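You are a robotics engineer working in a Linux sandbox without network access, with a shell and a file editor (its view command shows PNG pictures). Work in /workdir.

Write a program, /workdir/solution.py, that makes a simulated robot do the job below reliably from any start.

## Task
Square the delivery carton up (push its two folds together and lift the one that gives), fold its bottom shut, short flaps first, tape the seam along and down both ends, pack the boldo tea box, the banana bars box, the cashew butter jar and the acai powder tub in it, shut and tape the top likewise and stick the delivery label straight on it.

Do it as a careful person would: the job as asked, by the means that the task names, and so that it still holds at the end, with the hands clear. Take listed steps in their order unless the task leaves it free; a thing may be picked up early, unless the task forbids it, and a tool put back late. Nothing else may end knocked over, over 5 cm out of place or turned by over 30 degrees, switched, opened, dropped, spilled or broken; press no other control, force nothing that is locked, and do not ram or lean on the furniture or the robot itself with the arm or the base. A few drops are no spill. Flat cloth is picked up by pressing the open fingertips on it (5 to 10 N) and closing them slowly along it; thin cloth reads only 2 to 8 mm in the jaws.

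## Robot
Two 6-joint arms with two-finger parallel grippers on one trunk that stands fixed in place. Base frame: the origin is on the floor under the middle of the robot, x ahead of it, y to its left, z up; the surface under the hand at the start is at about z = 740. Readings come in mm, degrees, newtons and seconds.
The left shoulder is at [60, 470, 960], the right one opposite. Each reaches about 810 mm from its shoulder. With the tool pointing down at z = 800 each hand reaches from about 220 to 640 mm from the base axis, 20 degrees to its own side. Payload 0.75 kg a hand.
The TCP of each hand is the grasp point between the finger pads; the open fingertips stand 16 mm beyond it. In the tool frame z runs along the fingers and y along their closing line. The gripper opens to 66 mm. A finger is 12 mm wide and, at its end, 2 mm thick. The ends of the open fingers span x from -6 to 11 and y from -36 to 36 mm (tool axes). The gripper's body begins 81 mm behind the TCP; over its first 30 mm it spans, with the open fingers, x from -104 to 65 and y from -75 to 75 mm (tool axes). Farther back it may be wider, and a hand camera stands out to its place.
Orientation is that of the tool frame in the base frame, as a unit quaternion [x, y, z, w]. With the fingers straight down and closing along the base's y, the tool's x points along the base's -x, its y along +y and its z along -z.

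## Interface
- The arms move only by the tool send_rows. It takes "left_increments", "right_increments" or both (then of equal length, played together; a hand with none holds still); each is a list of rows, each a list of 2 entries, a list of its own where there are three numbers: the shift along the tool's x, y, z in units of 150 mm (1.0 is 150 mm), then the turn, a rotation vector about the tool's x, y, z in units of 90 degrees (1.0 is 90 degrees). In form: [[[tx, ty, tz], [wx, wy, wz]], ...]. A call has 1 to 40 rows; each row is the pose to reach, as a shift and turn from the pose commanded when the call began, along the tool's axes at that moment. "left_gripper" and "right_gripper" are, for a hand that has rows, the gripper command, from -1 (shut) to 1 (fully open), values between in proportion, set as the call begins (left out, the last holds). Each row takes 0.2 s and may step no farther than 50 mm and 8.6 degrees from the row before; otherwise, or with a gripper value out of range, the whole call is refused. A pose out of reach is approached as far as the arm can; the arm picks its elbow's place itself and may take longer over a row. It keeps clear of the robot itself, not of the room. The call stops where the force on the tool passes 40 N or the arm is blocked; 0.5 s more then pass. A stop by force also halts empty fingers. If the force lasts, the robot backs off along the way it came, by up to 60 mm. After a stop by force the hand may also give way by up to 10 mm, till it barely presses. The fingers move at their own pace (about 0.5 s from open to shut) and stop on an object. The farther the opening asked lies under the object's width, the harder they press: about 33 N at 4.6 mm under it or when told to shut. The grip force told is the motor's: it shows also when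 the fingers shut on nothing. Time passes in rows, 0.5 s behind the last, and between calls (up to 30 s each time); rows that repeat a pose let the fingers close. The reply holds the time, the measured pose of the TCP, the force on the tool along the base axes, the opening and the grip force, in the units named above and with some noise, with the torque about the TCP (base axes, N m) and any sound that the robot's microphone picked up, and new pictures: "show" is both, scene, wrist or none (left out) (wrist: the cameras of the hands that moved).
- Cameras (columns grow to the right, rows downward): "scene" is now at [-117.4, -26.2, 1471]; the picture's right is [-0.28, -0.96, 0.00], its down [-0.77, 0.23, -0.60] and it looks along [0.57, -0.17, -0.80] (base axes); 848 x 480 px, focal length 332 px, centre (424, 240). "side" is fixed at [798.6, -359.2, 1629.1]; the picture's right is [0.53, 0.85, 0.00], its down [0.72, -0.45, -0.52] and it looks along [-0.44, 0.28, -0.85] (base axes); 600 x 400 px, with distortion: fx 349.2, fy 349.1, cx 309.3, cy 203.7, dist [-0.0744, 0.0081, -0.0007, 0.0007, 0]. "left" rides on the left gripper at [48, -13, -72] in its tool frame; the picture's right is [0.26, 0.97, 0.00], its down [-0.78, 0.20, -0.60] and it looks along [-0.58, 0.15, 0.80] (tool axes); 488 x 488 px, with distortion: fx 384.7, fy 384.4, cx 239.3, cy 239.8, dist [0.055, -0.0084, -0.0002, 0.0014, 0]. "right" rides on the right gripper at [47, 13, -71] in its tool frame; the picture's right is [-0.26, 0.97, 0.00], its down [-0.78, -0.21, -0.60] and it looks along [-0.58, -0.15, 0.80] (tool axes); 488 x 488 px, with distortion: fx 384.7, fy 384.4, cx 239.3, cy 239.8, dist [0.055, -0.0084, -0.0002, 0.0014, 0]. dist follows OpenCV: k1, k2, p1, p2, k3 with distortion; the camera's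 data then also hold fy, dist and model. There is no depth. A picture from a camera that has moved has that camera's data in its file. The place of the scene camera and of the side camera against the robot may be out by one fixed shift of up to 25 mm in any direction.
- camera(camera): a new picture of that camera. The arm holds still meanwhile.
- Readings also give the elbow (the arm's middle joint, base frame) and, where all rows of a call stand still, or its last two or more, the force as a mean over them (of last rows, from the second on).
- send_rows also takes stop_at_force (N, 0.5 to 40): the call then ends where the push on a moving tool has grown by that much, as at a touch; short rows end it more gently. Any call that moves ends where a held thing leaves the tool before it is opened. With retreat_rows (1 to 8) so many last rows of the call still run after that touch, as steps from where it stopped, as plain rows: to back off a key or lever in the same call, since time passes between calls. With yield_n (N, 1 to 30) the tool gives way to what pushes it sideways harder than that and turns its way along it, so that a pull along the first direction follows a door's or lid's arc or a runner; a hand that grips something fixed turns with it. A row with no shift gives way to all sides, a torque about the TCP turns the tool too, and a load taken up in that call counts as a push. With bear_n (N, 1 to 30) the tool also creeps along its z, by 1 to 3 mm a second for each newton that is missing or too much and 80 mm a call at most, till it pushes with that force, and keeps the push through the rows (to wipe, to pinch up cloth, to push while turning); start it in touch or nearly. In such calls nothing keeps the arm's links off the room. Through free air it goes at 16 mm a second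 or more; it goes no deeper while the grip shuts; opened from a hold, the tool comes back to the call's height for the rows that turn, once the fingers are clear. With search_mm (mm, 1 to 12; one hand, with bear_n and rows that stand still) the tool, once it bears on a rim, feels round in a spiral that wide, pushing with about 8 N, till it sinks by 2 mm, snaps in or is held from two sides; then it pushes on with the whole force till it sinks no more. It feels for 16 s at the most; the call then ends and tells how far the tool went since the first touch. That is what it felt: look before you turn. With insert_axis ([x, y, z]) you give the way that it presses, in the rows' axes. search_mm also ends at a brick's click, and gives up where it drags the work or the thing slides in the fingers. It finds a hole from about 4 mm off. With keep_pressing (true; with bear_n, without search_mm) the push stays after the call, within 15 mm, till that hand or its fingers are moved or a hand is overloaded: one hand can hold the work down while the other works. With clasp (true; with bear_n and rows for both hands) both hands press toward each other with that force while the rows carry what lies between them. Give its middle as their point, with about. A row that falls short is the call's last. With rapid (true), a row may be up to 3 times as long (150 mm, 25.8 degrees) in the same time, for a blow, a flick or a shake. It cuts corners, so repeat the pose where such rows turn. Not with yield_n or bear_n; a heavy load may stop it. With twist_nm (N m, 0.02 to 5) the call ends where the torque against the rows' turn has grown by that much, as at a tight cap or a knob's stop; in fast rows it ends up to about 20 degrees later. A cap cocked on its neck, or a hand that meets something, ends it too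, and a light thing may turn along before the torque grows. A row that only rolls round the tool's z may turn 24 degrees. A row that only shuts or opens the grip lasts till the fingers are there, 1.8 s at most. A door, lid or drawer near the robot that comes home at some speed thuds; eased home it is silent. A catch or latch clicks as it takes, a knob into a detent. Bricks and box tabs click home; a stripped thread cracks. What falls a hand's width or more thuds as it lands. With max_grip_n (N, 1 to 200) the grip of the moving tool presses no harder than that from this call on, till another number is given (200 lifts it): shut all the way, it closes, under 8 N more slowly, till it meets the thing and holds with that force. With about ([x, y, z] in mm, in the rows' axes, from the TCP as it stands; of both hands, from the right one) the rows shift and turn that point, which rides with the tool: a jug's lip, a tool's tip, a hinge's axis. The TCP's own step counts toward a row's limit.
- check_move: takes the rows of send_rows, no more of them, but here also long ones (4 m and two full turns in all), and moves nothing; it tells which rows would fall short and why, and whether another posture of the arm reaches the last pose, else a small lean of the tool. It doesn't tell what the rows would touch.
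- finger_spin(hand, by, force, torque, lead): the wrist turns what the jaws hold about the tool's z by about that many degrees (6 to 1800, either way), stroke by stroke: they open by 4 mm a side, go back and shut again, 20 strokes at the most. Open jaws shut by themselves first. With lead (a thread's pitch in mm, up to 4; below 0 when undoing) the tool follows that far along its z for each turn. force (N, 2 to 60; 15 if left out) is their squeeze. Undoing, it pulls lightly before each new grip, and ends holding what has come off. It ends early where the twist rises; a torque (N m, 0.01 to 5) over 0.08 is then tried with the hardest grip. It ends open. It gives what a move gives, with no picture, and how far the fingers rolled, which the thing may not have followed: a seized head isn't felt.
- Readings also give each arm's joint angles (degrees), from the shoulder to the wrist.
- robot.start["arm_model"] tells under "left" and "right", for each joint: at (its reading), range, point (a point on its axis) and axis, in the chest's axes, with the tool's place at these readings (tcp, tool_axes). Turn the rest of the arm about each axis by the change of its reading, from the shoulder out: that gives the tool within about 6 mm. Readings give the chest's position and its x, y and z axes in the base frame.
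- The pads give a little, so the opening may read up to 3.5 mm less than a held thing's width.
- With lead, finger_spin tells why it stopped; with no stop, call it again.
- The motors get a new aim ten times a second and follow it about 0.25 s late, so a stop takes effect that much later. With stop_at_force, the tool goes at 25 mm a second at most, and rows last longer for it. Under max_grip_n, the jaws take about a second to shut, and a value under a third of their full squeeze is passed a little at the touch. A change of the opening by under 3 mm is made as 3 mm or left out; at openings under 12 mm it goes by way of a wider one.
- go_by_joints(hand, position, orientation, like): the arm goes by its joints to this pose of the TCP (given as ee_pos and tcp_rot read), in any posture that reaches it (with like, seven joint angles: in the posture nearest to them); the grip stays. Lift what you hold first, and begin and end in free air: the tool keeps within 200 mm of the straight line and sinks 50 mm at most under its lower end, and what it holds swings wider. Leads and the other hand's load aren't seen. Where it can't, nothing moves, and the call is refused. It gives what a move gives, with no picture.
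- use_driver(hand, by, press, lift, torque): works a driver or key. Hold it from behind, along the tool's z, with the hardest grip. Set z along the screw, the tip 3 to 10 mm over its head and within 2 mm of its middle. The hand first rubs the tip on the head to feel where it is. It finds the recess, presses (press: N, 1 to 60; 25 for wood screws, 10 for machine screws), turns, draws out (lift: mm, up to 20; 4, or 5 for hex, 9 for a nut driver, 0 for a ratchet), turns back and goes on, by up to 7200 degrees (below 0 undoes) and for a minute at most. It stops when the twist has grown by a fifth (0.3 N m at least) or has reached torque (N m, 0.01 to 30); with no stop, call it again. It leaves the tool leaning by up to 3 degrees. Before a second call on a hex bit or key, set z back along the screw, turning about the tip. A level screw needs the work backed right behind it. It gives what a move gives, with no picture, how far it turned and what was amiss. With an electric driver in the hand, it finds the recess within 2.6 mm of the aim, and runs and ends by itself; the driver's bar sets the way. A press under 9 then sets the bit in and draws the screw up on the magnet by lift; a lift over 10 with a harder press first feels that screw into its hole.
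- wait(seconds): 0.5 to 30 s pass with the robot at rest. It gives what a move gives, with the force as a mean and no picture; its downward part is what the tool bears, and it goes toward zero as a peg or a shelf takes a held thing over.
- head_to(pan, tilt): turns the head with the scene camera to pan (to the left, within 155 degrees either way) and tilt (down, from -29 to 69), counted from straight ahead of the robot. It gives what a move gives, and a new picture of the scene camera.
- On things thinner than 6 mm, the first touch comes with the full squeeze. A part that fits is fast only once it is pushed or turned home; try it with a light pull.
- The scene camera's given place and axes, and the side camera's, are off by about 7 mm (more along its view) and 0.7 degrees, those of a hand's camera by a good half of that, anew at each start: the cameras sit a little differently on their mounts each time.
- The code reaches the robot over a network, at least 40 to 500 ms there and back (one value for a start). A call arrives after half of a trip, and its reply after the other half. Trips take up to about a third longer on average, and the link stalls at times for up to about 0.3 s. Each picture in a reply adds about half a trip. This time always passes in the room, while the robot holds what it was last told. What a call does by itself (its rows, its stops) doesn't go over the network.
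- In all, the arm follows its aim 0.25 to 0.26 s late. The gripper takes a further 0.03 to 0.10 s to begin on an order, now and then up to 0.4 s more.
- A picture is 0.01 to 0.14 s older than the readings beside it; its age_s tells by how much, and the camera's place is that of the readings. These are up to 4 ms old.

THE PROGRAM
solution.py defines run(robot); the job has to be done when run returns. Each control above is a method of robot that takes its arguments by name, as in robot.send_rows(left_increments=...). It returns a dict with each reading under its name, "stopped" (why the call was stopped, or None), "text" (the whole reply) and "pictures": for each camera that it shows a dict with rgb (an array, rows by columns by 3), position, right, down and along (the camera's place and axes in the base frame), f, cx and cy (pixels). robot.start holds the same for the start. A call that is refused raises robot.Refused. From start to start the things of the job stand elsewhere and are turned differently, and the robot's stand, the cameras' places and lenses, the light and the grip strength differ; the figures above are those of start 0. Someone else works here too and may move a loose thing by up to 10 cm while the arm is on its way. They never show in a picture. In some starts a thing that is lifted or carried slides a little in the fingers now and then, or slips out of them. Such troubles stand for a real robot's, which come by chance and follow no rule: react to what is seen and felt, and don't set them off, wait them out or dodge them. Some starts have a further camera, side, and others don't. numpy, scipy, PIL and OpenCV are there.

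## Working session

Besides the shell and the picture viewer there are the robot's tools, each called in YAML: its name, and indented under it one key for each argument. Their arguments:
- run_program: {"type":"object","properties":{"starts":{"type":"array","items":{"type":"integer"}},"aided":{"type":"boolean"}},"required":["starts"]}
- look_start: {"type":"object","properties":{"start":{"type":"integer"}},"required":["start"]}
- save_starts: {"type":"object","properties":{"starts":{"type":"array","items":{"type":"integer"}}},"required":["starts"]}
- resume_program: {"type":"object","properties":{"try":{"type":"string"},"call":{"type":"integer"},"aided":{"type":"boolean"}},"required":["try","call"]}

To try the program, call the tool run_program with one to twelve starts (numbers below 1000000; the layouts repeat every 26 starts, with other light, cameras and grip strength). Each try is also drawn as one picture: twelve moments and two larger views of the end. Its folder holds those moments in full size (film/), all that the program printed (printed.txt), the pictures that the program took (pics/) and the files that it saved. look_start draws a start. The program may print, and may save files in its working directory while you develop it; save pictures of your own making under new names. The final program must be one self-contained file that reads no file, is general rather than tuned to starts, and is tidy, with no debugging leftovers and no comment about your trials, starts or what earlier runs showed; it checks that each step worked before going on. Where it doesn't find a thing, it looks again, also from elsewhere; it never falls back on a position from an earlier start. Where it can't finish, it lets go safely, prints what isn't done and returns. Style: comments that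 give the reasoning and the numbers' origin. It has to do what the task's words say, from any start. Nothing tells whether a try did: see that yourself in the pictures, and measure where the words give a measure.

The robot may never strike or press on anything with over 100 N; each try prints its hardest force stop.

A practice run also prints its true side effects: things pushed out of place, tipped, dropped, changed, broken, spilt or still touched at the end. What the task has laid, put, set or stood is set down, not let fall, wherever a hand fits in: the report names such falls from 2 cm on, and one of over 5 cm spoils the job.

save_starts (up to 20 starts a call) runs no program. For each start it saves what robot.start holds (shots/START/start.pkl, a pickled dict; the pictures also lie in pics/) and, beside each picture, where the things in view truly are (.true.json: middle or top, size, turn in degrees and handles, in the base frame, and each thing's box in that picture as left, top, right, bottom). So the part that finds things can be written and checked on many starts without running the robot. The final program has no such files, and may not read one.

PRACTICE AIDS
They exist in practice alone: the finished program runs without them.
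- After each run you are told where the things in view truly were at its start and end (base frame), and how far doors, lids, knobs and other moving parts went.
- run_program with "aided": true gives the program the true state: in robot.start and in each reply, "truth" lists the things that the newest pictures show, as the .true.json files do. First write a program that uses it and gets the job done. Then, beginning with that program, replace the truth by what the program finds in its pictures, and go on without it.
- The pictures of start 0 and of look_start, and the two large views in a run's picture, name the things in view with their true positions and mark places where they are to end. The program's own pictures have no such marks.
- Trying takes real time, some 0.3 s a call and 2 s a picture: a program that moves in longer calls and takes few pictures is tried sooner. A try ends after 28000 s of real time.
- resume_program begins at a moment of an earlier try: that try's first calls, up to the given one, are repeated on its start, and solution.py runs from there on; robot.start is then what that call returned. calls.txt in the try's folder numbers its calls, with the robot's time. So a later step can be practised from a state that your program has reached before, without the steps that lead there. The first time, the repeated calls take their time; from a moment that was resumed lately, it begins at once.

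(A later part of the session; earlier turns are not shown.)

```bash
cd /workdir; sed -n 340,670p src/60_job.py
```

```text
        self.do("away", far)
        self.see_flaps(54, 0, 94, 0)
        hold = self.choose("right", hold_shorts_ways(), carton, WIDE, (FAR, NEAR), least=-3)
        self.move(dict(right=hold.poses("over")), 25, dict(right=WIDE))
        self.settle("right")
        self.do("press hold", hold)
        self.do("away", near)
        self.see_flaps(90, 0, 90, 0)
        pinch = self.choose("left", break_left_ways(), carton, 30, (carton,))
        self.travel(pinch)
        self.pinch(pinch)
        self.do("turn back", pinch)
        self.sprung = 85, 35, 85, 0
        self.grip(left=30)
        self.do("away", pinch)
        self.see_flaps(90, 35, 90, 0)
        return hold

    def shut(self):
        """Fold the upper end's flaps in, the short ones first. The long ones spring half open again, but keep those down."""
        carton = self.carton
        self.steer(*FOLDING, 30 if self.sprung[LEFT] else 18)
        hold = None if self.sprung[LEFT] else self.fold_short_flaps()
        if not self.sprung[RIGHT]:
            left = self.choose("left", fold_left_ways(), carton, WIDE, (carton,))
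            self.travel(left)
            self.do("down near", left)
            self.sprung = 88, 52, 88, 0
            if hold:
                self.do("away", hold)
            self.see_flaps(90, 90, 90, 0)
            right = self.choose("right", fold_right_ways(), carton, 36, (carton,))
            self.travel(right)
            self.do("near", right)
            self.settle("right")
            self.do("tip lean flat", left, right)
            self.sprung = 88, 52, 88, 52
            self.call("wait", seconds=4)
            self.do("away", left, right)
        self.park(*HANDS)
        self.see_flaps(*self.sprung)
        views = self.look("scene")
        for side in SIDES:
            self.scan(carton, views, 4 + side, (self.sprung[side], 0))
        if 0 in carton.state[4:8]:
            self.sprung = self.sprung[FAR], carton.state[4 + LEFT], self.sprung[NEAR], carton.state[4 + RIGHT]
            raise Trouble("a flap still stands up")

    # -- taping
    def gun_lifts(self):
        """The lifts that keep the gun clear of other things, and the elbow bent under its weight."""
        gun, others = self.gun, self.obstacles((self.gun, "table"))
        room = min(10, gap_between(filling(gun.parts), others) - 3)
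        for lift in gun_lifts(unit((SHOULDER["right"] - gun.state[:3]) * (1, 1, 0)) @ gun.pose[1]):
            poses = [compose(gun.pose, pose) for pose in lift[1:]]
            swept = np.vstack([filling(placed(gun_shape(), compose(pose, inverse(GUN_GRASP)))) for pose in poses])
            if max(stretch("right", pose) for pose in poses) < 545 and gap_between(swept, others) > room:
                yield lift

    def take_gun(self):
        ways = (dict(over=leg(shifted(lift[0], 75 * Z)), down=leg(lift[0], pace=20), up=leg(*lift[1:], pace=16))
                for lift in self.gun_lifts())
        self.take(self.choose("right", ways, self.gun, 45, (self.gun, "table")), HANDLE, 200, GUN_KG)
        self.held["right"] = self.gun, inverse(GUN_GRASP)

    def check_gun(self):
        """Measure how the gun sits in the fingers; it slips mostly by turning about the line between the pads."""
        gun, grip = self.held["right"]
        pose, doubt = compose(self.pose("right"), grip), vec(3, 1, 3, 1, 4, 1)
        seen = self.look("scene"), self.screens(gun), mark_step(gun)

        def shape(x):
            return placed(gun_shape(), compose(pose, (x[:3], turn(x[3:]))))

        def score(x):
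            return match(seen[0], shape(x), *seen[1:])[0]
        guesses = (vec(slid, 0, 0, 0, swung, 0) for slid, swung in options((0, 12), (0, 4, 8, -4)))
        x = max((fit(shape, guess, doubt, *seen) for guess in guesses), key=lambda x: score(x) - abs(x[0]) / 400)
        if score(x) < SURE:
            raise Trouble("the tape gun has slipped in the fingers")
        self.held["right"] = gun, compose(grip, (x[:3], turn(x[3:])))

    def put_gun_back(self):
        ways = (dict(over=leg(lift[-1]), down=leg(*lift[-2::-1], pace=14), up=leg(shifted(lift[0], 75 * Z), pace=25))
                for lift in self.gun_lifts())
        self.set_down(self.choose("right", ways, self.gun, 45, ("table",), least=0))

    def taping(self, firmer=0):
        pried = 3.3 * max(0, self.opening("right") - HANDLE)  # the jaws part by 0.3 mm a degree
        return tape_legs(self.held["right"][1], self.carton.state[2], self.now["right_gripper_force"], firmer, pried)

    def roll(self, names, firmer=0):
        """Go along legs of the taping; tells whether tape came off the roll, which is heard about once a second."""
        before = len(self.heard)
        for name in names.split():
            self.do(name, Way("right", self.taping(firmer), self.carton))
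        return "rip" in self.heard[before:]

    def gun_has_slid(self, by):
        self.held["right"] = self.gun, compose(self.held["right"][1], (by * X, np.eye(3)))

    def tape_far_end(self):
        """Start the strip on the far wall and bring it onto the seam; tells whether it took."""
        self.roll("behind")
        self.settle("right")
        firmer = next((firmer for firmer in FIRMER if self.roll("stick", firmer)), None)
        self.heard = []
        self.roll("climb ease", firmer or 0)
        for _ in range(3):
            self.roll("mount")
            if norm(self.miss("right")[:2]) < 6:
                break
            self.gun_has_slid(7)  # it has caught on the edge, so it hangs lower than was thought
        return self.roll("begin") and firmer is not None

    def tape_seam(self):
        """Run on to the near edge. The height of the hand meanwhile shows whether the gun has slid in the jaws."""
        self.roll("run")
        p, R = compose(self.pose("right"), self.held["right"][1])
        high = (p + R @ ROLLER)[2] - (self.carton.state[2] + BOARD + ROLLER_R)
        self.gun_has_slid(high if abs(high) > 4 else 0)
        self.roll("edge dip")

    def tape_near_end(self):
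        """Run the strip down the near wall and cut it; tells whether it came there unbroken."""
        self.roll("dismount touch")
        farther = self.miss("right") @ self.carton.pose[1][:, 0]
        self.gun_has_slid(-farther if farther > 3 else 0)
        firmer = next((firmer for firmer in FIRMER if self.roll("lean upper", firmer) or "snap" in self.heard), 0)
        unbroken, self.heard = "snap" not in self.heard, []
        self.roll("lower", firmer)
        for cut in range(5):
            if self.heard[-1:] != ["snap"]:
                self.roll(f"cut{cut}")
        self.roll("away")
        return unbroken

    def see_strip(self):
        """Correct the carton's place by the strip on its top, which shows better than its edges do between the hands."""
        def strip(state):
            return placed([block(BOARD * Z, (2 * END, TAPE_WIDTH, 0.2))], (state[:3], rot_z(state[3])))
        carton = self.carton
        carton.state[:4] = fit(strip, carton.state[:4], vec(6, 6, 0, 3), self.look("scene"), self.screens(carton), 8, (12, 8, 4))

    def strip_shows(self):
        """Whether the seam, and the near wall for 42 mm, are redder than the card beside them, as tape makes them by 0.45 or more."""
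        view, = self.look("scene")
        line = np.r_[np.linspace((100, 0, BOARD), (-100, 0, BOARD), 12), np.linspace((-END, 0, -12), (-END, 0, -39), 5)]
        p, R = self.carton.pose
        left, on, right = (look_up(view.tones, view.project(p + (line + across * Y) @ R.T))[:, 1] for across in (54, 0, -54))
        return (on - (left + right) / 2).min() > 0.25

    def tape(self):
        """Hold the long flaps down and run one strip from the far wall over the seam down the near wall."""
        carton = self.carton
        if not (self.unbroken and self.strip_shows()):
            self.unbroken = False
            self.steer(*FOLDING, 30)
            hold = self.plan("left", hold_shut_ways(), carton, WIDE, (carton, "right"))
            self.park("right")
            self.reach(hold)
            self.do("near press", hold)
            if self.miss("left")[2] > 8:
                raise Trouble("the flaps do not shut")
            self.see_flaps(90, 90, 90, 90)
            self.find(self.gun)
            self.take_gun()
            self.travel(self.choose("right", [self.taping()], carton, None, (carton, "left", "stand"), least=-10))
            self.check_gun()
            far = self.tape_far_end()
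            self.do("away", hold)  # from here on the roller keeps the flaps down
            self.park("left")
            self.tape_seam()
            self.sprung = (90,) * 4
            possible(self.follow, carton, 36)  # the gun may have nudged it, and so may the left hand
            down = self.choose("left", hold_down_ways(), carton, WIDE, (carton,))
            self.travel(down)
            self.do("press", down)
            self.see_strip()
            self.unbroken = self.tape_near_end() and far
            self.do("away", down)
            self.park("left")
            self.put_gun_back()
            self.follow(carton, 40)
        if not (self.unbroken and self.strip_shows()):
            raise Trouble("the tape did not take from end to end")
        self.unbroken = False

    # -- packing
    def turn_over(self):
        """Clasp the carton between both hands and turn it onto its bottom."""
        carton = self.carton
        if carton.state[8]:
            return self.follow(carton, 40)
        self.steer(*FOLDING, 60)
        skip = (carton, *HANDS)
        for y, yaw, sense in options((0, -40, 40, -80, 80), (0, 15, -15, 30), (1, -1)):
            goal = self.station(TURNED[0] + y, TURNED[1] + yaw, self.top + BOARD + HIGH)
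            path = turn_over_path(carton, goal, sense)
            swept = np.vstack([filling(placed(carton_parts((90,) * 4, 0, 90), pose)) for _, pose in path])
            try:
                if gap_between(swept, self.obstacles((carton, "table", *self.loose_goods))) > 10:
                    ways = [self.plan(hand, clasp_ways(path, hand), None, WIDE, skip) for hand in HANDS]
                    break
            except Trouble:
                pass
        else:
            raise Trouble("the hands have no room to turn the carton over")
        self.clasp(ways, swept)
        carton.state, self.sprung = np.r_[goal, 0, 0, 0, 0, 90], (0,) * 4
        self.park(*HANDS)
        self.follow(carton, 40)

    def packing_pick(self, good, least=4):
        berth = self.berths[good]
        return self.choose("right", pick_ways(good, "right", berth.lean, berth.depth, berth.ahead, (-90,)),
                           good, good.opening, (good, "left"), least=least)

    def pack(self, good):
        """The right hand lowers a good into the carton; the left one first brings it within its reach."""
        carton, berth = self.carton, self.berths[good]
        if good not in self.loose_goods:
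            return
        self.steer(*PACKING)
        for _ in range(3):
            if not possible(self.packing_pick, good):
                self.park("right")
                if not self.bring(good, "left", "right", lambda: self.packing_pick(good, 10)):
                    way = self.plan("left", itertools.chain(*shift_picks(good, "left")), good, good.opening, (good,))
                    self.make_room(self.swept(way), but=good)
        self.take(self.packing_pick(good), good.size[1] - 2, good.squeeze, 0.1)
        way = self.choose("right", [berth_legs(good, berth)], carton, None, (carton,))
        self.reach(way)
        self.do("near", way)
        self.settle("right")
        self.do("down", way)
        if self.miss("right")[2] > 10 or abs(self.opening("right") - good.size[1]) > 9:
            self.do("up away", way)
            raise Trouble(f"the {good.name} has not reached the carton's floor")
        self.let_go("right", good.size[1] + 10)
        self.things.remove(good)
        self.loose_goods.remove(good)
        self.do("up away", way)
        self.follow(carton)

    # -- the label
    def take_label(self):
        """Pinch the label's end and lift it off the feeder."""
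        label = self.label
        self.park(*HANDS)
        self.follow(self.feeder, STRAY)
        label.state = np.r_[compose(self.feeder.pose, (LABEL_AT, np.eye(3)))[0], self.feeder.state[3]]
        self.follow(label, 50)

        def picking():
            return self.choose("left", label_pick_ways(), label, 24, (self.feeder,))
        self.steer(*FOLDING, 60)
        if not possible(picking):
            self.steer(FOLDING[0] - 45, FOLDING[1])
            self.park("right")
        pick = picking()
        self.reach(pick)
        self.do("down", pick)
        self.grip(left=0)
        self.do("up", pick)
        self.held["left"] = self.hanging_label, inverse(pick.legs["down"].poses[0])

    def stick_label(self):
        """The left hand lays the label on; the right one holds it while the left peels its fingers off, and presses it on."""
        carton, label, lay = self.carton, self.label, None
        if not self.labelled:
            if "left" not in self.held:
                self.take_label()
            lay = self.choose("left", label_lay_ways(self.held["left"][1][1].T), carton, None, (carton,))
            self.reach(lay)
            if paint(self.look("scene")[0], placed(self.load("left"), self.pose("left")))[0] < 0.25:
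                del self.held["left"]
                raise Trouble("the label has not come along")
            self.do("lay", lay)
            del self.held["left"]
            self.labelled = True
        press = self.choose("right", label_press_ways(), carton, 46, (carton, "left"))
        self.travel(press)
        self.do("press", press)
        if lay:
            self.grip(left=14)
            self.do("peel away", lay)
            self.park("left")
        self.do(" ".join(list(press.legs)[2:]), press)
        self.park(*HANDS)
        self.follow(carton, 40)
        label.state = np.r_[compose(carton.pose, (LABEL_PLACE + BOARD * Z, np.eye(3)))[0], carton.state[3]]
        self.follow(label, 30)
        if abs(label.state[3] - carton.state[3]) > 8:
            raise Trouble("the label is not straight")

    def recover(self):
        """Get the hands free and clear, and see afresh where everything is."""
        self.withdraw()
        for hand, (thing, _) in list(self.held.items()):
            if thing is self.gun:
                self.put_gun_back()
            elif thing in self.berths:
                self.put_back(hand, WIDE)
        self.carton.state[4:4 + len(self.sprung)] = self.sprung
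        possible(self.find, *self.things)  # what is not found now fails the step that needs it

    def stages(self):
        packing = [(f"pack the {good.name}", lambda good=good: self.pack(good)) for good in self.berths]
        return [("find the things", self.survey), ("square the carton up", self.square), ("stand it bottom up", self.stand_up),
                ("shut the bottom", self.shut), ("tape the bottom", self.tape), ("turn the carton over", self.turn_over),
                *packing, ("shut the top", self.shut), ("tape the top", self.tape), ("stick the label on", self.stick_label)]


def run(robot):
    job = Job(robot)
    stages = job.stages()
    while stages and len(job.troubles) < GOES:
        try:
            if job.troubles:
                job.recover()
            stages[0][1]()
            stages, job.troubles = stages[1:], []
        except Trouble as why:
            job.troubles.append(why)
    if stages:
        possible(job.recover)
        print(f"Gave up, as {job.troubles[-1]}. Not done: " + "; ".join(name for name, _ in stages) + ".")
```

```bash
cd /workdir; cat lg; cat dev/pics.py; cat dev/hist.py; cat dev/dbg.py; W=230 N=12 ./sm 085 | grep -A14 -E "start(5|35|22):" | cut -c1-230 | grep -v "^--- 085_start\(23\|24\|25\|41\)"
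```

```text
#!/bin/sh
# lg start from-pattern [lines] : part of the newest try's log at that start
d=$(ls -d /workdir/runs/*_start$1 | tail -1); echo "--- $d"
sed -n "/$2/,\$p" $d/log.txt | sed "s/, 'stops so far[^']*'//" | grep -v '^    chose\|\[.stops so far' | sed "s/; the commanded pose is now the measured one//; s/'\] stopped.*//; s/<run_path>.//; s/ (the readings are from after the stop)//" | cut -c1-${W:-170} | head -${3:-30}
"""pics.py try:call[,call] .. : the carton in those pictures"""
from tr import *
ims=[]; S=int(os.environ.get('S',380))
for a in sys.argv[1:]:
  n,cs=a.split(':'); T=Try(n if '_' in n else int(n))
  for c in cs.split(','):
    c=pickle.load(open(f'{T.d}/{c}.pkl','rb'))[1] if c[0]=='c' else int(c)
    c=max(r[0] for r in T.of('view') if r[0]<=c); j=T.job(max(c,T.of('refit')[0][0])); v=T.view(c,j); t={t.name.split()[-1]:t for t in [j.carton,j.gun,j.feeder]}[os.environ.get('T','carton')]
    if v.name!='scene': ims.append(cv2.resize(v.rgb[::-1,::-1,::-1],(S,S))); continue
    m=v.project(t.state[:3]+vec(0,0,float(os.environ.get('UP',0)))); k=S/float(os.environ.get('B',200))
    a=cv2.warpAffine(np.ascontiguousarray(v.rgb[:,:,::-1]),np.array([[k,0,S/2-k*m[0]],[0,k,S/2-k*m[1]]]),(S,S),flags=cv2.INTER_CUBIC); cv2.putText(a,f'{n}:{c}',(4,16),0,.6,(255,0,255),2); ims.append(a)
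show(ims,int(os.environ.get('N',4)))
"""hist.py try word [from to] : a thing's true states over a try"""
from tr import *
T=Try(sys.argv[1] if '_' in sys.argv[1] else int(sys.argv[1])); last=None; a,b=(list(map(int,sys.argv[3:5]))+[0,1e9][len(sys.argv)-3:]); out=[]
for c,t in T.of('truth'):
    v=next((v for n,v in t.items() if n.endswith(sys.argv[2])),None)
    if v and a<=c<=b and (last is None or norm(vec(*v['centre'])-last['centre'])>3 or abs(v['tilt']-last['tilt'])>2 or abs(v['yaw']-last['yaw'])>2): out.append('%d:%s y%d t%d'%(c,I(v['centre']),v['yaw'],v['tilt'])); last=v
print(*out,sep='; ')


# ================= development only
import os,pickle,signal,sys,threading,time,base64,zlib,traceback,io
np.set_printoptions(precision=1, suppress=True, linewidth=170)
DRY=globals().get('DRY',False); T0=time.time(); CALLS=[0]; RIG=[]; TRUTH={}; FRESH={}
def watchdog(seconds):
    def bite():
        threading.Event().wait(seconds); log('WATCHDOG'); os._exit(3)
    threading.Thread(target=bite,daemon=True).start(); signal.alarm(int(seconds)+30)
def log(*a):
    with open('log.txt','a') as f: _print(*a,file=f)
_print=print
def print(*a): log('PRINT',*a)
def dump(*a):
    if not DRY:
        with open('trace.pkl','ab') as f: pickle.dump((CALLS[0],)+a,f)
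def I(v): return str(np.round(v).astype(int).tolist()).replace(' ','')
def tsum():
    T={n.replace('delivery carton','C').strip():t for n,t in FRESH.items()}; s=''
    if 'C' in T: s+='C%s y%d t%d '%(I(T['C']['centre']),T['C']['yaw'],T['C']['tilt'])
    for w in('left','right'):
        if 'C %s wall'%w in T: s+='W%d '%(T['C %s wall'%w]['now']); break
    for e in('bottom','top'):
        a=[(str(int(T['C %s %s flap'%(w,e)]['now'])) if 'C %s %s flap'%(w,e) in T else '?') for w in('left','right','front','back')]
        if set(a)-{'?','0'}: s+=e[0].upper()+':'+','.join(a)+' '
    return s
def patch(cls):
    def deco(f):
        old=getattr(cls,f.__name__); setattr(cls,f.__name__,lambda self,*a,**k:f(old,self,*a,**k))
    return deco
class Dev:
  @patch(Rig)
  def call(old,self,name,**a):
    try: r=old(self,name,**a)
    except self.robot.Refused as e: log('  ! refused',name,str(e)[:300]); raise
    CALLS[0]+=1
    odd=[l for l in r['text'].split('\n') if l and not l.startswith(('left_','right_','time_s','chest','head pan','taken','left joints allow','right joints allow'))]
    if odd or r['stopped']: log('  !',CALLS[0],name,odd,r['stopped'])
    if r.get('truth'):
        FRESH.clear(); FRESH.update({t['name']:t for t in r['truth']}); TRUTH.update(FRESH); dump('truth',dict(FRESH))
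    if 'time_s' in r: dump('read',r['time_s'],{h:dict(q=self.arms[h].q,pose=self.pose(h),F=r[h+'_ft_force'],M=r[h+'_moment'],o=self.opening(h)) for h in HANDS})
    return r
  @patch(Bench)
  def shoot(old,self,camera):
    v=old(self,camera); v.id=CALLS[0]; dump('view',camera,v.joints,v.openings); return v
  @patch(Bench)
  def calibrate(old,self):
    r=old(self); dump('cal',self.errors,self.whites); log('  zeros',[a.zero for a in self.arms.values()]); return r
  @patch(Bench)
  def refit(old,self,thing,views,*a,**k):
    dump('refit',thing.name,[v.id for v in views],freeze(self)); s=thing.state.copy(); ok=old(self,thing,views,*a,**k)
    dump('fitted',thing.name,thing.state.copy(),ok)
    if not DRY: log('    see',thing.name,[v.id for v in views][:3],'%.2f'%match(views,thing.parts,self.screens(thing),mark_step(thing))[0],I(thing.state),'d'+I(thing.state-s) if ok else 'NO')
    return ok
  @patch(Job)
  def check_gun(old,self,hand='right'):
    g=self.held[hand][1]; dump('grip',hand,freeze(self)); r=old(self); d=compose(inverse(g),self.held[hand][1]); log('    grip',d[0],turn_of(d[1])); return r
  @patch(Room)
  def do(old,self,names,*ways):
    for n in names.split():
        old(self,n,*ways); FRESH.clear()
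        if SNAP and not DRY and n not in('over','near'): self.shoot('scene')
        if not DRY: log('  #%d t%.0f %s'%(CALLS[0],self.now['time_s'],n),*['%s m%s F%s o%.0f'%(w.hand[0].upper(),I(w.frame[1].T@self.miss(w.hand)),I(w.frame[1].T@self.now[w.hand+'_ft_force']),self.opening(w.hand)) for w in ways],tsum())
  @patch(Room)
  def route(old,self,hand,goal,opening,slack=0):
    if slack: log('    SLACK',hand,slack)
    return old(self,hand,goal,opening,slack)
  @patch(Room)
  def choose(old,self,hand,ways,thing=None,opening=None,skip=(),**k):
    seen=[]; t=time.time()
    def spy():
        for w in ways: seen.append(w); yield w
    try: w=old(self,hand,spy(),thing,opening,skip,**k)
    except Trouble:
        LAST[:]=self,hand,seen,thing,thing and thing.state.copy(),opening,skip; raise
    log('    chose',hand[0].upper(),list(w.legs)[1:3],[i for i,v in enumerate(seen) if v is w.legs],'gap %.0f'%self.judge(w,self.gauge(hand,opening,skip))[0],I(w.start)); return w
LAST=[]
def why():
    self,hand,ways,thing,state,opening,skip=LAST; g=self.gauge(hand,opening,skip)
    if thing: thing.state=state
    W=[w for legs in ways for b in(1,-1) for w in [Way(hand,legs,thing,opening,b)] if all(posture(hand,p,b) is not None for p in w.poses())]
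    J=[self.judge(w,g)[0] for w in W]; log('  WHY',hand,ways and list(ways[0]),len(W),'reachable of',len(ways),np.round(sorted(J)[-6:]))
    if J and max(J)>-1e9:
        w=W[int(np.argmax(J))]; S=self.swept(w); log('    [',*[n+I([g(posture(hand,p,w.bend)) for p in w.poses(n)]) for n in w.legs])
        log('   ',{n:round(v) for n,v in [(t.name,gap_between(S,t.parts)) for t in self.things if t not in skip]+[('table',gap_between(S,self.obstacles()[:1])),('stand',gap_between(S,STAND))]+[(h,gap_of_spheres(S,self.body(h)(self.arms[h].q))) for h in HANDS if h!=hand] if v<12})
    elif ways:
        w=Way(hand,ways[0],thing)
        for b in(1,-1): log('   ',[(n,round(norm(p[0]-p[1][:,2]*HAND-SHOULDER[hand]))) if posture(hand,p,b) is None else I(posture(hand,p,b)[3:]) for n in w.legs for p in w.poses(n)])
def freeze(job):
    things={t.name:t for t in [job.table,job.carton,job.gun,job.feeder,job.leaflet,job.label,job.hanging_label,*job.berths]}
    class P(pickle.Pickler):
        def persistent_id(s,o):
            if isinstance(o,Thing): return 'T'+o.name
            if callable(o) and globals().get(getattr(o,'__name__',None)) is o and getattr(o,'__module__',None)==__name__: return 'G'+o.__name__
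    f=io.BytesIO()
    P(f).dump(({k:v for k,v in vars(job).items() if k not in('robot','now','berths','dice')},{n:{k:v for k,v in vars(t).items() if getattr(v,'__name__','')!='<lambda>'} for n,t in things.items()},{k:v for k,v in job.now.items() if k.startswith(HANDS)}))
    return f.getvalue()
def thaw(job,b,now=False):
    things={t.name:t for t in [job.table,job.carton,job.gun,job.feeder,job.leaflet,job.label,job.hanging_label,*job.berths]}
    class U(pickle.Unpickler):
        def persistent_load(s,i): return things.get(i[1:],job.table) if i[0]=='T' else globals()[i[1:]]
    a,b,c=U(io.BytesIO(b)).load(); vars(job).update(a)
    for n,d in b.items(): vars(things[n]).update(d)
    if now: job.now=c
def trace_back():
    L=traceback.format_exc(chain=False).splitlines(); log('  EXC',L[-1][:300],'<',' < '.join(l.split(', in ')[-1]+':'+l.split('line ')[1].split(',')[0] for l in L[::-1] if l.startswith('  File') and 'lambda' not in l))
    if 'no room or reach' in L[-1] and LAST: why()
class Done(BaseException): pass
class Dev2:
  @patch(Job)
  def recover(old,job):
    if DRY or globals().get('ONCE'): raise Done
    log('  RECOVER')
    try: old(job)
    except Exception: trace_back(); raise
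  @patch(Job)
  def stages(old,job):
    RIG[:]=[job]; first=0
    if 'RESUME' in globals():
        first,CALLS[0],b=min(map(pickle.loads,pickle.loads(zlib.decompress(base64.b64decode(RESUME)))),key=lambda c:thaw(job,c[2],True) or sum(norm(vec(*job.now[h+'_joint angles'])-job.robot.start[h+'_joint angles']) for h in HANDS))
        thaw(job,b); job.now=job.robot.start
    def wrapped(k,name,stage):
        def go():
            if k>=UPTO: raise Done
            log('== %d %s #%d t%.0f real %.0f'%(k,name,CALLS[0],job.now['time_s'],time.time()-T0))
            if not os.path.exists('ck%d.pkl'%k): pickle.dump((k,CALLS[0],freeze(job)),open('ck%d.pkl'%k,'wb'))
            try: stage()
            except Exception: trace_back(); raise
        return name,go
    return [wrapped(k,*s) for k,s in enumerate(old(job))][first:]
_run=run
def run(robot):
    watchdog(LIMIT)
    try: _run(robot)
    except Done: pass
    except Trouble: pass
    except Exception: trace_back()
    log('END #%d t%.0f real %.0f'%(CALLS[0],RIG[0].now['time_s'],time.time()-T0))
    open('end.pkl','wb').write(freeze(RIG[0]))
    if not DRY:
        for c in('scene','left','right'): RIG[0].shoot(c)
        robot.head_to(pan=150,tilt=0)
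--- 085_start22: 0 1 2 3 4 5 6 7 7 8 9 10 11 11 11 11 11 11 11  END #948 t1760 real 3765
7 #495   a move was stopped: stopped in row 3 (right hand): the held thing left the tool; the commanded pose is now the measured one < lose_track < play < travel < reach < pack:2319
11 #735   a move was stopped: stopped in row 29 (right hand): the held thing left the tool; the commanded pose is now the measured one < lose_track < play < travel < tape:2254
11 #763   not to be found: tape gun < find < tape:2252
11 #797   not to be found: tape gun < find < tape:2252
11 #824   not to be found: tape gun < find < tape:2252
11 #858   not to be found: tape gun < find < tape:2252
11 #891   the right hand has no room or reach for its next move < choose < choose < take_gun < tape:2253
11 #925   the right hand has no room or reach for its next move < choose < choose < take_gun < tape:2253
11 #925 PRINT Gave up, as the right hand has no room or reach for its next move. Not done: tape the top; stick the label on.
--- 085_start35: 0 1 2 3 4 4 5 6 7 7 7 7 7 7 7  END #570 t894 real 1752
4 #308   the tape gun has slipped in the fingers < check_gun < check_gun < tape:2255
7 #499   the banana bars box has been moved < confirm < reach < take < shift < bring < pack:2314
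7 #526   the banana bars box has been moved < confirm < reach < take < pack:2317
7 #526   the banana bars box is not where it should be < follow < confirm < reach < take < pack:2317
7 #526   the banana bars box is not where it should be < follow < confirm < reach < take < pack:2317
7 #526   the banana bars box is not where it should be < follow < confirm < reach < take < pack:2317
7 #526   the banana bars box is not where it should be < follow < confirm < reach < take < pack:2317
7 #526   the banana bars box is not where it should be < follow < confirm < reach < take < pack:2317
7 #526 PRINT Gave up, as the banana bars box is not where it should be. Not done: pack the banana bars box; pack the cashew butter jar; pack the acai powder tub; shut the top; tape the top; stick the label on.
--- 085_start5: 0 1 2 3 4 5 6 7 7 8 8 8 8 8 8 8  END #540 t835 real 1687
7 #454   a move was stopped: stopped in row 3 (right hand): the held thing left the tool; the commanded pose is now the measured one < lose_track < play < move < do < do < take < pack:2317
8 #489   the cashew butter jar is not where it should be < follow < confirm < reach < take < shift < bring < pack:2314
8 #489   the cashew butter jar is not where it should be < follow < confirm < reach < take < shift < bring < pack:2314
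8 #489   the cashew butter jar is not where it should be < follow < confirm < reach < take < shift < bring < pack:2314
8 #489   the cashew butter jar is not where it should be < follow < confirm < reach < take < shift < bring < pack:2314
8 #489   the cashew butter jar is not where it should be < follow < confirm < reach < take < shift < bring < pack:2314
8 #489   the cashew butter jar is not where it should be < follow < confirm < reach < take < shift < bring < pack:2314
8 #489   the cashew butter jar is not where it should be < follow < confirm < reach < take < shift < bring < pack:2314
8 #489 PRINT Gave up, as the cashew butter jar is not where it should be. Not done: pack the cashew butter jar; pack the acai powder tub; shut the top; tape the top; stick the label on.
```

```bash
cd /workdir; W=190 ./lg 5 "== 8 " 32; W=190 ./lg 35 "== 7 " 60
```

```text
--- /workdir/runs/085_start5
== 8 pack the cashew butter jar #490 t731 real 1500
    see cashew butter jar [495, 496] 0.17 [391,292,735,0] NO
  EXC Trouble: the cashew butter jar is not where it should be < follow:1651 < confirm:1656 < reach:1693 < take:1700 < shift:1823 < bring:1832 < pack:2314 < go:2542
  RECOVER
    see leaflet [498] 0.55 [715,-233,735,4] d[0,0,0,0]
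    see label feeder [498] 0.56 [616,141,737,13] d[0,0,0,0]
    see cashew butter jar [498] 0.53 [391,292,735,0] d[0,0,0,0]
    see acai powder tub [498] 0.54 [466,195,737,0] d[0,0,0,0]
    see tape gun [498] 0.68 [443,-625,764,0] d[0,0,0,0]
    see carton [498] 0.54 [427,-281,841,-27,2,-1,-2,0,90] d[0,0,0,0,2,-1,-2,0,0]
    see carton [498] 0.54 [427,-281,841,-27,3,-1,-3,0,90] d[0,0,0,0,1,0,-1,0,0]
== 8 pack the cashew butter jar #498 t745 real 1526
    see cashew butter jar [502, 503] 0.18 [391,292,735,0] NO
  EXC Trouble: the cashew butter jar is not where it should be < follow:1651 < confirm:1656 < reach:1693 < take:1700 < shift:1823 < bring:1832 < pack:2314 < go:2542
  RECOVER
    see leaflet [505] 0.56 [714,-232,735,4] d[0,0,0,0]
    see label feeder [505] 0.56 [617,141,737,13] d[0,0,0,0]
    see cashew butter jar [505] 0.53 [391,292,735,0] d[0,0,0,0]
    see acai powder tub [505] 0.54 [466,195,737,0] d[0,0,0,0]
    see tape gun [505] 0.68 [443,-625,764,1] d[0,0,0,0]
    see carton [505] 0.54 [427,-282,841,-27,2,-1,-1,0,90] d[0,0,0,0,2,-1,-1,0,0]
    see carton [505] 0.54 [427,-282,841,-27,4,-1,-3,0,90] d[0,0,0,0,2,0,-1,0,0]
== 8 pack the cashew butter jar #505 t760 real 1551
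    see cashew butter jar [509, 510] 0.19 [391,292,735,0] NO
  EXC Trouble: the cashew butter jar is not where it should be < follow:1651 < confirm:1656 < reach:1693 < take:1700 < shift:1823 < bring:1832 < pack:2314 < go:2542
  RECOVER
    see leaflet [512] 0.55 [714,-232,735,4] d[0,0,0,0]
    see label feeder [512] 0.56 [617,141,737,13] d[0,0,0,0]
    see cashew butter jar [512] 0.53 [391,292,735,0] d[0,0,0,0]
    see acai powder tub [512] 0.54 [466,195,737,0] d[0,0,0,0]
    see tape gun [512] 0.69 [443,-625,764,1] d[0,0,0,0]
    see carton [512] 0.54 [427,-282,841,-27,3,-1,-1,0,90] d[0,0,0,0,3,-1,-1,0,0]
--- /workdir/runs/085_start35
== 7 pack the banana bars box #500 t770 real 1525
    see banana bars box [506, 507] 0.65 [358,137,740,1] d[-89,-25,0,2]
  EXC Trouble: the banana bars box has been moved < confirm:1657 < reach:1693 < take:1700 < shift:1823 < bring:1832 < pack:2314 < go:2542
  RECOVER
    see leaflet [509] 0.55 [726,-152,741,-6] d[0,0,0,0]
    see label feeder [509] 0.54 [712,139,740,1] d[0,0,0,0]
    see banana bars box [509] 0.67 [358,137,740,0] d[0,-1,0,-1]
    see cashew butter jar [509] 0.59 [433,448,739,104] d[0,0,0,0]
    see acai powder tub [509] 0.55 [552,431,740,36] d[0,0,0,0]
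    see carton [509] 0.55 [429,-280,845,-28,2,-1,0,1,90] d[0,0,0,0,2,-1,0,1,0]
    see tape gun [509] 0.65 [500,-550,769,16] d[0,0,0,0]
    see carton [509] 0.55 [428,-279,845,-28,2,-1,0,0,90] d[0,0,0,0,0,0,0,0,0]
== 7 pack the banana bars box #509 t785 real 1550
    see banana bars box [511, 512] 0.54 [358,136,740,-1] d[0,-1,0,-2]
  #513 t795 over L m[-1,0,0] F[3,-9,-6] o63 
  #515 t796 down L m[-1,0,1] F[-3,5,5] o63 C[464,-207,792] y-27 t90 W88 B:89,?,90,? T:0,0,-1,-1 
  #518 t800 up L m[0,1,-1] F[3,-7,-9] o44 C[464,-207,792] y-27 t90 W88 B:89,?,90,? T:0,0,-1,-1 
  #523 t805 down L m[-1,1,0] F[-5,11,5] o44 C[464,-207,792] y-27 t90 W88 B:89,89,90,90 T:0,?,-1,-1 
  #526 t808 up L m[-1,0,1] F[6,-14,-7] o63 C[464,-207,792] y-27 t90 W88 B:89,89,90,90 T:0,?,-1,-1 
    see banana bars box [528] 0.62 [370,-91,740,-36] d[1,-2,0,1]
    see banana bars box [532, 533] 0.35 [388,-103,740,-35] d[18,-13,0,0]
  EXC Trouble: the banana bars box has been moved < confirm:1657 < reach:1693 < take:1700 < pack:2317 < go:2542
  RECOVER
    see leaflet [536] 0.55 [726,-152,741,-6] d[0,0,0,0]
    see label feeder [536] 0.54 [712,139,740,1] d[0,0,0,0]
    see cashew butter jar [536] 0.59 [433,448,739,104] d[0,0,0,0]
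    see acai powder tub [536] 0.55 [553,431,740,36] d[0,0,0,0]
    see tape gun [536] 0.66 [500,-550,769,16] d[0,0,0,0]
    see carton [536] 0.55 [429,-280,845,-28,2,-1,0,0,90] d[0,0,0,0,2,-1,0,0,0]
    see banana bars box [536] 0.29 [388,-103,740,-35] NO
    see carton [536] 0.55 [429,-280,845,-28,2,-1,-1,0,90] d[0,0,0,0,0,0,-1,0,0]
    see banana bars box [536] 0.56 [370,-92,740,-38] d[-18,11,0,-3]
== 7 pack the banana bars box #536 t825 real 1623
    see banana bars box [538, 539] 0.55 [370,-92,740,-38] NO
  EXC Trouble: the banana bars box is not where it should be < follow:1651 < confirm:1656 < reach:1693 < take:1700 < pack:2317 < go:2542
  RECOVER
    see leaflet [542] 0.55 [726,-152,741,-6] d[0,0,0,0]
    see label feeder [542] 0.53 [712,139,740,1] d[0,0,0,0]
    see cashew butter jar [542] 0.60 [433,448,739,104] d[0,0,0,0]
    see acai powder tub [542] 0.55 [552,431,740,36] d[0,0,0,0]
    see tape gun [542] 0.65 [500,-550,769,16] d[0,0,0,0]
    see carton [542] 0.55 [428,-279,845,-28,2,-1,0,0,90] d[0,0,0,0,2,-1,0,0,0]
    see banana bars box [542] 0.60 [370,-91,740,-36] d[0,1,0,2]
    see carton [542] 0.55 [429,-280,845,-28,2,-1,0,0,90] d[0,0,0,0,0,0,0,0,0]
== 7 pack the banana bars box #542 t838 real 1649
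    see banana bars box [546, 547] 0.61 [370,-91,740,-36] NO
  EXC Trouble: the banana bars box is not where it should be < follow:1651 < confirm:1656 < reach:1693 < take:1700 < pack:2317 < go:2542
  RECOVER
    see leaflet [550] 0.55 [726,-152,741,-6] d[0,0,0,0]
    see label feeder [550] 0.53 [712,139,740,0] d[0,0,0,0]
    see cashew butter jar [550] 0.60 [433,448,739,104] d[0,0,0,0]
    see acai powder tub [550] 0.55 [553,431,740,36] d[0,0,0,0]
    see tape gun [550] 0.66 [500,-550,769,16] d[0,0,0,0]
    see banana bars box [550] 0.62 [370,-91,740,-36] d[0,0,0,1]
    see carton [550] 0.55 [428,-279,845,-28,2,-1,0,0,90] d[0,0,0,0,2,-1,0,0,0]
    see carton [550] 0.55 [428,-279,845,-28,2,-1,0,0,90] d[0,0,0,0,0,0,0,0,0]
== 7 pack the banana bars box #550 t853 real 1676
    see banana bars box [553, 554] 0.60 [370,-91,740,-36] NO
  EXC Trouble: the banana bars box is not where it should be < follow:1651 < confirm:1656 < reach:1693 < take:1700 < pack:2317 < go:2542
  RECOVER
```

```bash
cd /workdir; cat dev/tr.py; cd dev; python3 hist.py 5 jar; python3 hist.py 35 "bars box"; python3 hist.py 22 "gun" 700 950; python3 hist.py 22 "bars box"
```

```text
"""reading a try's trace"""
from pv import *
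DRY=True; exec(open('/workdir/dev/dbg.py').read().split('def freeze')[1].split('def trace_back')[0].join(['import io\ndef freeze','']))
def I(v): return str(np.round(v).astype(int).tolist()).replace(' ','')
class Try:
    def __init__(s,name):
        if isinstance(name,int): name=sorted(glob.glob(f'/workdir/runs/*_start{name}'))[-1]
        s.d=d=name if '/' in name else '/workdir/runs/'+name; s.R=[]; f=open(d+'/trace.pkl','rb')
        while f.peek(1): s.R.append(pickle.load(f))
        s.cal=next((r[2:] for r in s.R if r[1]=='cal'),None)
    def of(s,kind): return [(r[0],)+r[2:] for r in s.R if r[1]==kind]
    def job(s,call=1e9):
        """the job as at the last refit/grip up to a call"""
        class F: start=None
        j=Job(F); thaw(j,[r for r in s.R if r[1] in('refit','grip') and r[0]<=call][-1][-1],True); return j
    def view(s,id,j=None):
        _,cam,q,o=[r for r in s.of('view') if r[0]==id][0]; ids=[r[0] for r in s.of('view') if r[1]==cam]; f=sorted(glob.glob(f'{s.d}/pics/*_{cam}.png'),key=lambda f:int(f.split('/')[-1].split('_')[0]))[ids.index(id)-len(ids)-(cam=='scene')][:-4]; c=json.load(open(f+'.json')); c['rgb']=cv2.imread(f+'.png')[:,:,::-1].copy()
        v=View(cam,c,q,o); v.id=id; return (j or s.job()).develop(v)
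    def truth(s,call=1e9):
        T={}
        for c,t in s.of('truth'):
            if c<=call: T.update(t)
        return T
    def read(s,call): return [r for r in s.of('read') if r[0]<=call][-1][2]
def show(ims,n=4):
    cv2.imwrite('/workdir/v/a.png',grid(ims,min(n,len(ims))))
if os.path.exists('/workdir/v/a.png'): os.remove('/workdir/v/a.png')
1:[399,293,773] y91 t0
1:[444,167,761] y180 t0; 504:[437,165,761] y180 t0; 505:[355,139,761] y179 t0; 517:[355,140,805] y179 t0; 519:[370,-86,793] y144 t0; 520:[373,-87,800] y145 t1; 521:[370,-85,797] y144 t0; 522:[369,-86,761] y144 t0
726:[334,-679,769] y-7 t0; 734:[327,-748,870] y-6 t72; 784:[621,-637,767] y-1 t175; 845:[606,-582,767] y-8 t174; 879:[601,-550,767] y-12 t174; 912:[599,-529,767] y-17 t176; 946:[600,-514,767] y-23 t174
1:[508,-99,761] y24 t0; 110:[507,-100,803] y24 t0; 112:[530,-574,795] y-38 t1; 113:[531,-570,794] y-37 t0; 114:[534,-570,761] y-36 t0; 494:[534,-568,807] y-36 t0; 496:[559,-569,761] y-42 t0; 510:[560,-569,808] y-42 t0; 512:[466,-290,984] y64 t18; 513:[466,-288,978] y63 t17; 514:[469,-289,980] y63 t18; 520:[468,-288,864] y63 t17; 521:[468,-290,861] y63 t18; 522:[482,-298,784] y63 t18; 524:[486,-295,768] y63 t0; 639:[494,-158,770] y63 t1
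```

```bash
cd /workdir; cat src/35_fit.py src/40_things.py
```

```text
# ------------------------------------------------- finding shapes in pictures
def edge_marks(parts, eye, step):
    """Marks on the edges that face an eye: each one's part, and its place and direction in that part's axes."""
    marks = []
    for index, part in enumerate(parts):
        e, half = (eye - part.middle) @ part.axes, part.half
        if part.round:
            a = np.linspace(0, 360, max(12, int(6.3 * half[0] / step)), endpoint=False)
            out = np.c_[cos(a), sin(a), 0 * a]
            for end in (-1, 1):
                keep = out[(out @ e > half[0]) | (end * e[2] > half[2])]
                marks.append((index, keep * half[0] + end * half[2] * Z, keep @ rot_z(90)))
                side = rot_z(atan2(e[1], e[0]) + end * acos(half[0] / norm(e[:2]))) @ X * half[0]
                marks.append((index, side + np.outer(spread(half[2], step), Z), Z))
            continue
        for a, sb, sc in itertools.product(range(3), (-1, 1), (-1, 1)):
            b, c = (a + 1) % 3, (a + 2) % 3
            faces = int(sb * e[b] > half[b]) + int(sc * e[c] > half[c])
            # On a board the inner edge lies too near the outline to be told from it.
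            if half[a] > 3 and (faces == 1 or faces == 2 and min(half[b], half[c]) > 3):
                along = spread(half[a], step)
                at = np.empty((len(along), 3))
                at[:, a], at[:, b], at[:, c] = along, sb * half[b], sc * half[c]
                marks.append((index, at, np.eye(3)[a]))
    return (np.concatenate([np.full(len(at), index) for index, at, _ in marks]), np.vstack([m[1] for m in marks]),
            np.vstack([np.broadcast_to(way, at.shape) for _, at, way in marks]))


def spread(half, step):
    count = max(1, int(2 * half / step))
    return (2 * np.arange(count) + 1 - count) * half / count


def trace(parts, index, at):
    middle, axes, _ = stacked(parts)
    return middle[index] + np.einsum("nij,nj->ni", axes[index], at)


def normals(view, points, ahead):
    way = view.project(ahead) - view.project(points)
    return way[..., ::-1] * (1, -1) / (np.linalg.norm(way, axis=-1, keepdims=True) + 1e-9)


def seen_marks(view, parts, others, step):
    index, at, way = edge_marks(parts, view.eye, step)
    points = trace(parts, index, at)
    seen = view.shows(points, parts + others)
    return index[seen], at[seen], points[seen], normals(view, points, trace(parts, index, at + way))[seen]


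def match(views, parts, others, step, shifts=np.zeros((1, 3))):
    """From 0 to about 0.8, how well the edges of a shape that show agree with views, at each of some shifts."""
    score, count = np.zeros(len(shifts)), 6
    for view in views:
        _, _, points, n = seen_marks(view, parts, others, step)
        wanted = np.c_[n[:, 0] ** 2 - n[:, 1] ** 2, 2 * n[:, 0] * n[:, 1]]
        score += (look_up(view.grain, view.project(points + shifts[:, None])) * wanted).sum((1, 2))
        count += len(points)
    return score / count


def paint(view, parts, shifts=np.zeros((1, 3))):
    """How much of a shape has its colours in a view, at each of some shifts; what an arm hides counts half."""
    scores = []
    for part in parts:
        if part.colour:
            spots = np.array([(0.75 * cos(a), 0.75 * sin(a), 1) for a in range(20, 360, 45)])
            points = part.middle + (spots * part.half * (1 if part.round else (1.15, 1.15, 1))) @ part.axes.T
            points = points + shifts[:, None]
            scores.append(np.where(view.shows(points), view.likeness(points, part.colour), 0.3).mean(1))
    return np.mean(scores, 0) if scores else np.full(len(shifts), 0.3)


def snap(view, pixels, n, reach):
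    """How far along each normal the best edge within reach (pixels) lies, and how plain it is."""
    t = np.linspace(-1.3, 1.3, 41)
    at = np.float32(pixels[:, None] + (n * reach[:, None])[:, None] * t[:, None])
    slope = np.linalg.norm(np.gradient(cv2.remap(view.contrast, at, None, cv2.INTER_CUBIC), axis=1), axis=2)
    slope = slope / (reach * (t[1] - t[0]))[:, None]
    peaks = np.pad((slope[:, 1:-1] >= slope[:, :-2]) & (slope[:, 1:-1] > slope[:, 2:]), ((0, 0), (1, 1)))
    plain = peaks * slope / (slope + 6)
    best = (plain * np.exp(-1.2 * t * t)).argmax(1)
    return t[best] * reach, plain[np.arange(len(best)), best]


def fit(shape, state, doubt, views, others, step, reaches=(9, 6, 4)):
    """The state, within its doubt, at which a shape's edges lie on those in the views."""
    steps = np.diag(doubt)[np.flatnonzero(doubt)]
    x = np.zeros(len(steps))
    for reach in reaches:
        parts = shape(state + x @ steps)
        nudged = [shape(state + x @ steps + 0.01 * one) for one in steps]
        rows = []
        for view in views:
            index, at, points, n = seen_marks(view, parts, others, step)
            if len(points):
                pixels, mm = view.project(points), (points - view.eye) @ view.axes[:, 2] / view.focal[0]
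                off, plain = snap(view, pixels, n, reach / mm)
                slopes = [((view.project(trace(moved, index, at)) - pixels) * n).sum(1) * mm * 100 for moved in nudged]
                rows.append(np.column_stack([off * mm, plain, *slopes]))
        if not rows:
            break
        rows = np.vstack(rows)
        off, plain, J, dx = rows[:, 0], rows[:, 1], rows[:, 2:], np.zeros(len(x))
        for scale in (reach, reach / 2, reach / 3, reach / 3):
            weights = plain / (1 + ((off - J @ dx) / scale) ** 2) ** 2 / 6
            dx = np.linalg.solve(J.T * weights @ J + np.eye(len(x)), J.T @ (weights * off) - x)
        x = x + dx
    return state + x @ steps


def sweep(shape, state, view, others, step, cells, yaws):
    """The few likeliest of the states with these places (x, y) and yaws, best first."""
    tried = []
    for yaw in yaws:
        parts = shape(np.r_[0, 0, state[2], yaw, state[4:]])
        colour = paint(view, parts, cells @ np.eye(2, 3))
        left = np.argsort(-colour)[:300 if np.ptp(colour) else None]
        for _ in range(6):  # what shows of the edges is much the same within 150 mm
            if len(left) and colour[left[0]] > 0.5 * colour.max():
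                home = cells[left[0]]
                near = np.abs(cells[left] - home).max(1) < 150 + 50 * (len(left) > 300)
                group, left = left[near], left[~near]
                there = placed(parts, (np.r_[home, 0], np.eye(3)))
                score = 0.5 * colour[group] + match([view], there, others, step, (cells[group] - home) @ np.eye(2, 3))
                tried.append((score.max(), np.r_[cells[group[score.argmax()]], state[2], yaw, state[4:]]))
    best = []
    for _, state in sorted(tried, key=lambda one: -one[0]):
        if len(best) < 4 and all(np.abs(state - other).max() > 20 for other in best):
            best.append(state)
    return best


def cells_round(middle, half, step):
    return np.stack(np.meshgrid(*(m + spread(h, step) for m, h in zip(middle, np.broadcast_to(half, 2)))), -1).reshape(-1, 2)


# ---------------------------------------------------------------- the things
# All measures are taken from pictures. The carton's creases lie on the inner
# faces, and the short flaps hinge one board lower so that the long ones close over them.
LONG, SHORT, HIGH, BOARD, FLAP, SLOT = 220.0, 150.0, 101.0, 3.5, 76.0, 3.0
END, SIDE = LONG / 2 + BOARD, SHORT / 2 + BOARD  # from the middle to the walls' outer faces
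FAR, LEFT, NEAR, RIGHT = SIDES = range(4)        # with the seam leading away from the robot
FLAT = 2.0                                       # the walls' angle as it is delivered


def carton_parts(flaps, other, corner):
    """Four walls, one end's four flaps (tagged by side) and the other end's, each folded in by its angle.

    Axes: along the seam, across it, and out of the first end, from the carton's middle.
    """
    walls, ends = [], ([], [])
    slant = rot_z(corner) @ X * SHORT / 2
    for side, at, yaw in zip(SIDES, (X * LONG / 2, slant, -X * LONG / 2, -slant), (corner - 90, 90, corner + 90, -90)):
        wide, high = (LONG, HIGH) if side in (LEFT, RIGHT) else (SHORT, HIGH - 2 * BOARD)
        wall = rot_z(yaw)
        walls.append(block(at + wall @ X * BOARD / 2, (high, wide, BOARD), "card", wall @ rot_y(90)))
        for parts, end, angle, tag in zip(ends, (wall, wall @ rot_x(180)), (flaps[side], other), (side, None)):
            flap = end @ rot_y(-angle)
            parts.append(block(at + end @ Z * high / 2 + flap @ vec(BOARD, 0, FLAP) / 2,
                               (FLAP, wide - 2 * SLOT, BOARD), "card", flap @ rot_y(90), tag))
    return walls + ends[0] + ends[1]


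def lying_middle(corner):
    return Z * BOARD + vec(cos(corner), 0, sin(corner)) * SHORT / 2, rot_x(90)


def lying_carton(corner):
    """From the middle of the wall that it lies on; x to that wall's right end, y away from the bottom flaps."""
    return placed(carton_parts((0, 0, 0, 0), 0, corner), lying_middle(corner))


def standing_carton(far, left, near, right, below):
    """From the middle between the upper long flaps' creases; x along the seam."""
    return placed(carton_parts((far, left, near, right), below, 90), (-Z * HIGH / 2, np.eye(3)))


# The tape gun's axes: from the handle toward the nose, toward the blade's side,
# and up the roll's axis. The origin is where the hand grips, on the handle next
# to the roll, so that the weight has little lever.
ROLL, ROLLER, BLADE, GUN_MIDDLE = vec(80.5, 27, 1), vec(185.5, -31.5, 1), vec(176, -1, 1), vec(65, 18, 0)
ROLLER_R, HANDLE, GUN_HALF, GUN_KG, TAPE_WIDTH = 13.0, 21.8, 29.0, 0.35, 48.0


def gun_shape():
    return [drum(ROLL, 53.5, TAPE_WIDTH, "orange"), drum(ROLL + Z * TAPE_WIDTH / 2, 37.5, 1, "green"),
            block((-44, 0, 0), (130, HANDLE, 28), "green"), drum(ROLLER, 12, 52), block(BLADE - 3 * X, (6, 6, 56))]


LABEL = vec(114, 76, 0.2)
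LABEL_AT = vec(-25, 0, 75)  # its near end overhangs the feeder


def label_shape():
    return [block((0, 0, 0), LABEL, "white")]


def hanging_label_shape():
    """Held by its near end, it droops by 30 degrees."""
    return [block((0, 0, -24), LABEL - 14 * X, "white", rot_y(30))]


def feeder_shape():
    return [block((0, 0, 37), (116, 120, 74), "black"), *placed(label_shape(), (LABEL_AT, np.eye(3)))]


def leaflet_shape():
    """A board that leans back by 30 degrees, known by its largest drawing."""
    return placed([block((152, 0, -2), (303, 420, 4), "white"), block((61, -100, 0), (34, 99, 0.2), "print")],
                  (5 * Z, rot_y(-60)))


def table_shape(depth):
    """From the middle of its far edge."""
    return [block((-depth / 2, 0, -14), (depth, 1300, 28))]


class Good(Thing):
    """A box, or a pot with a lid of that radius, from the middle of its foot. Squeeze: the N that hold it and leave it whole."""

    def __init__(self, name, size, colour, squeeze, lid=None):
        self.size, self.squeeze, self.round = vec(*size), squeeze, lid is not None
        _, wide, high = size
        self.opening, self.depth = min(WIDE, wide + 18), min(28, high - 18)
        parts = [block((0, 0, high / 2), size, colour)]
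        if lid:
            parts = [drum((0, 0, high - 6.5), lid, 13, colour), drum((0, 0, high / 2 - 9), wide / 2 - 1, high - 18)]
        super().__init__(name, lambda: parts, (0, 1) if lid else (-90, 90))
```

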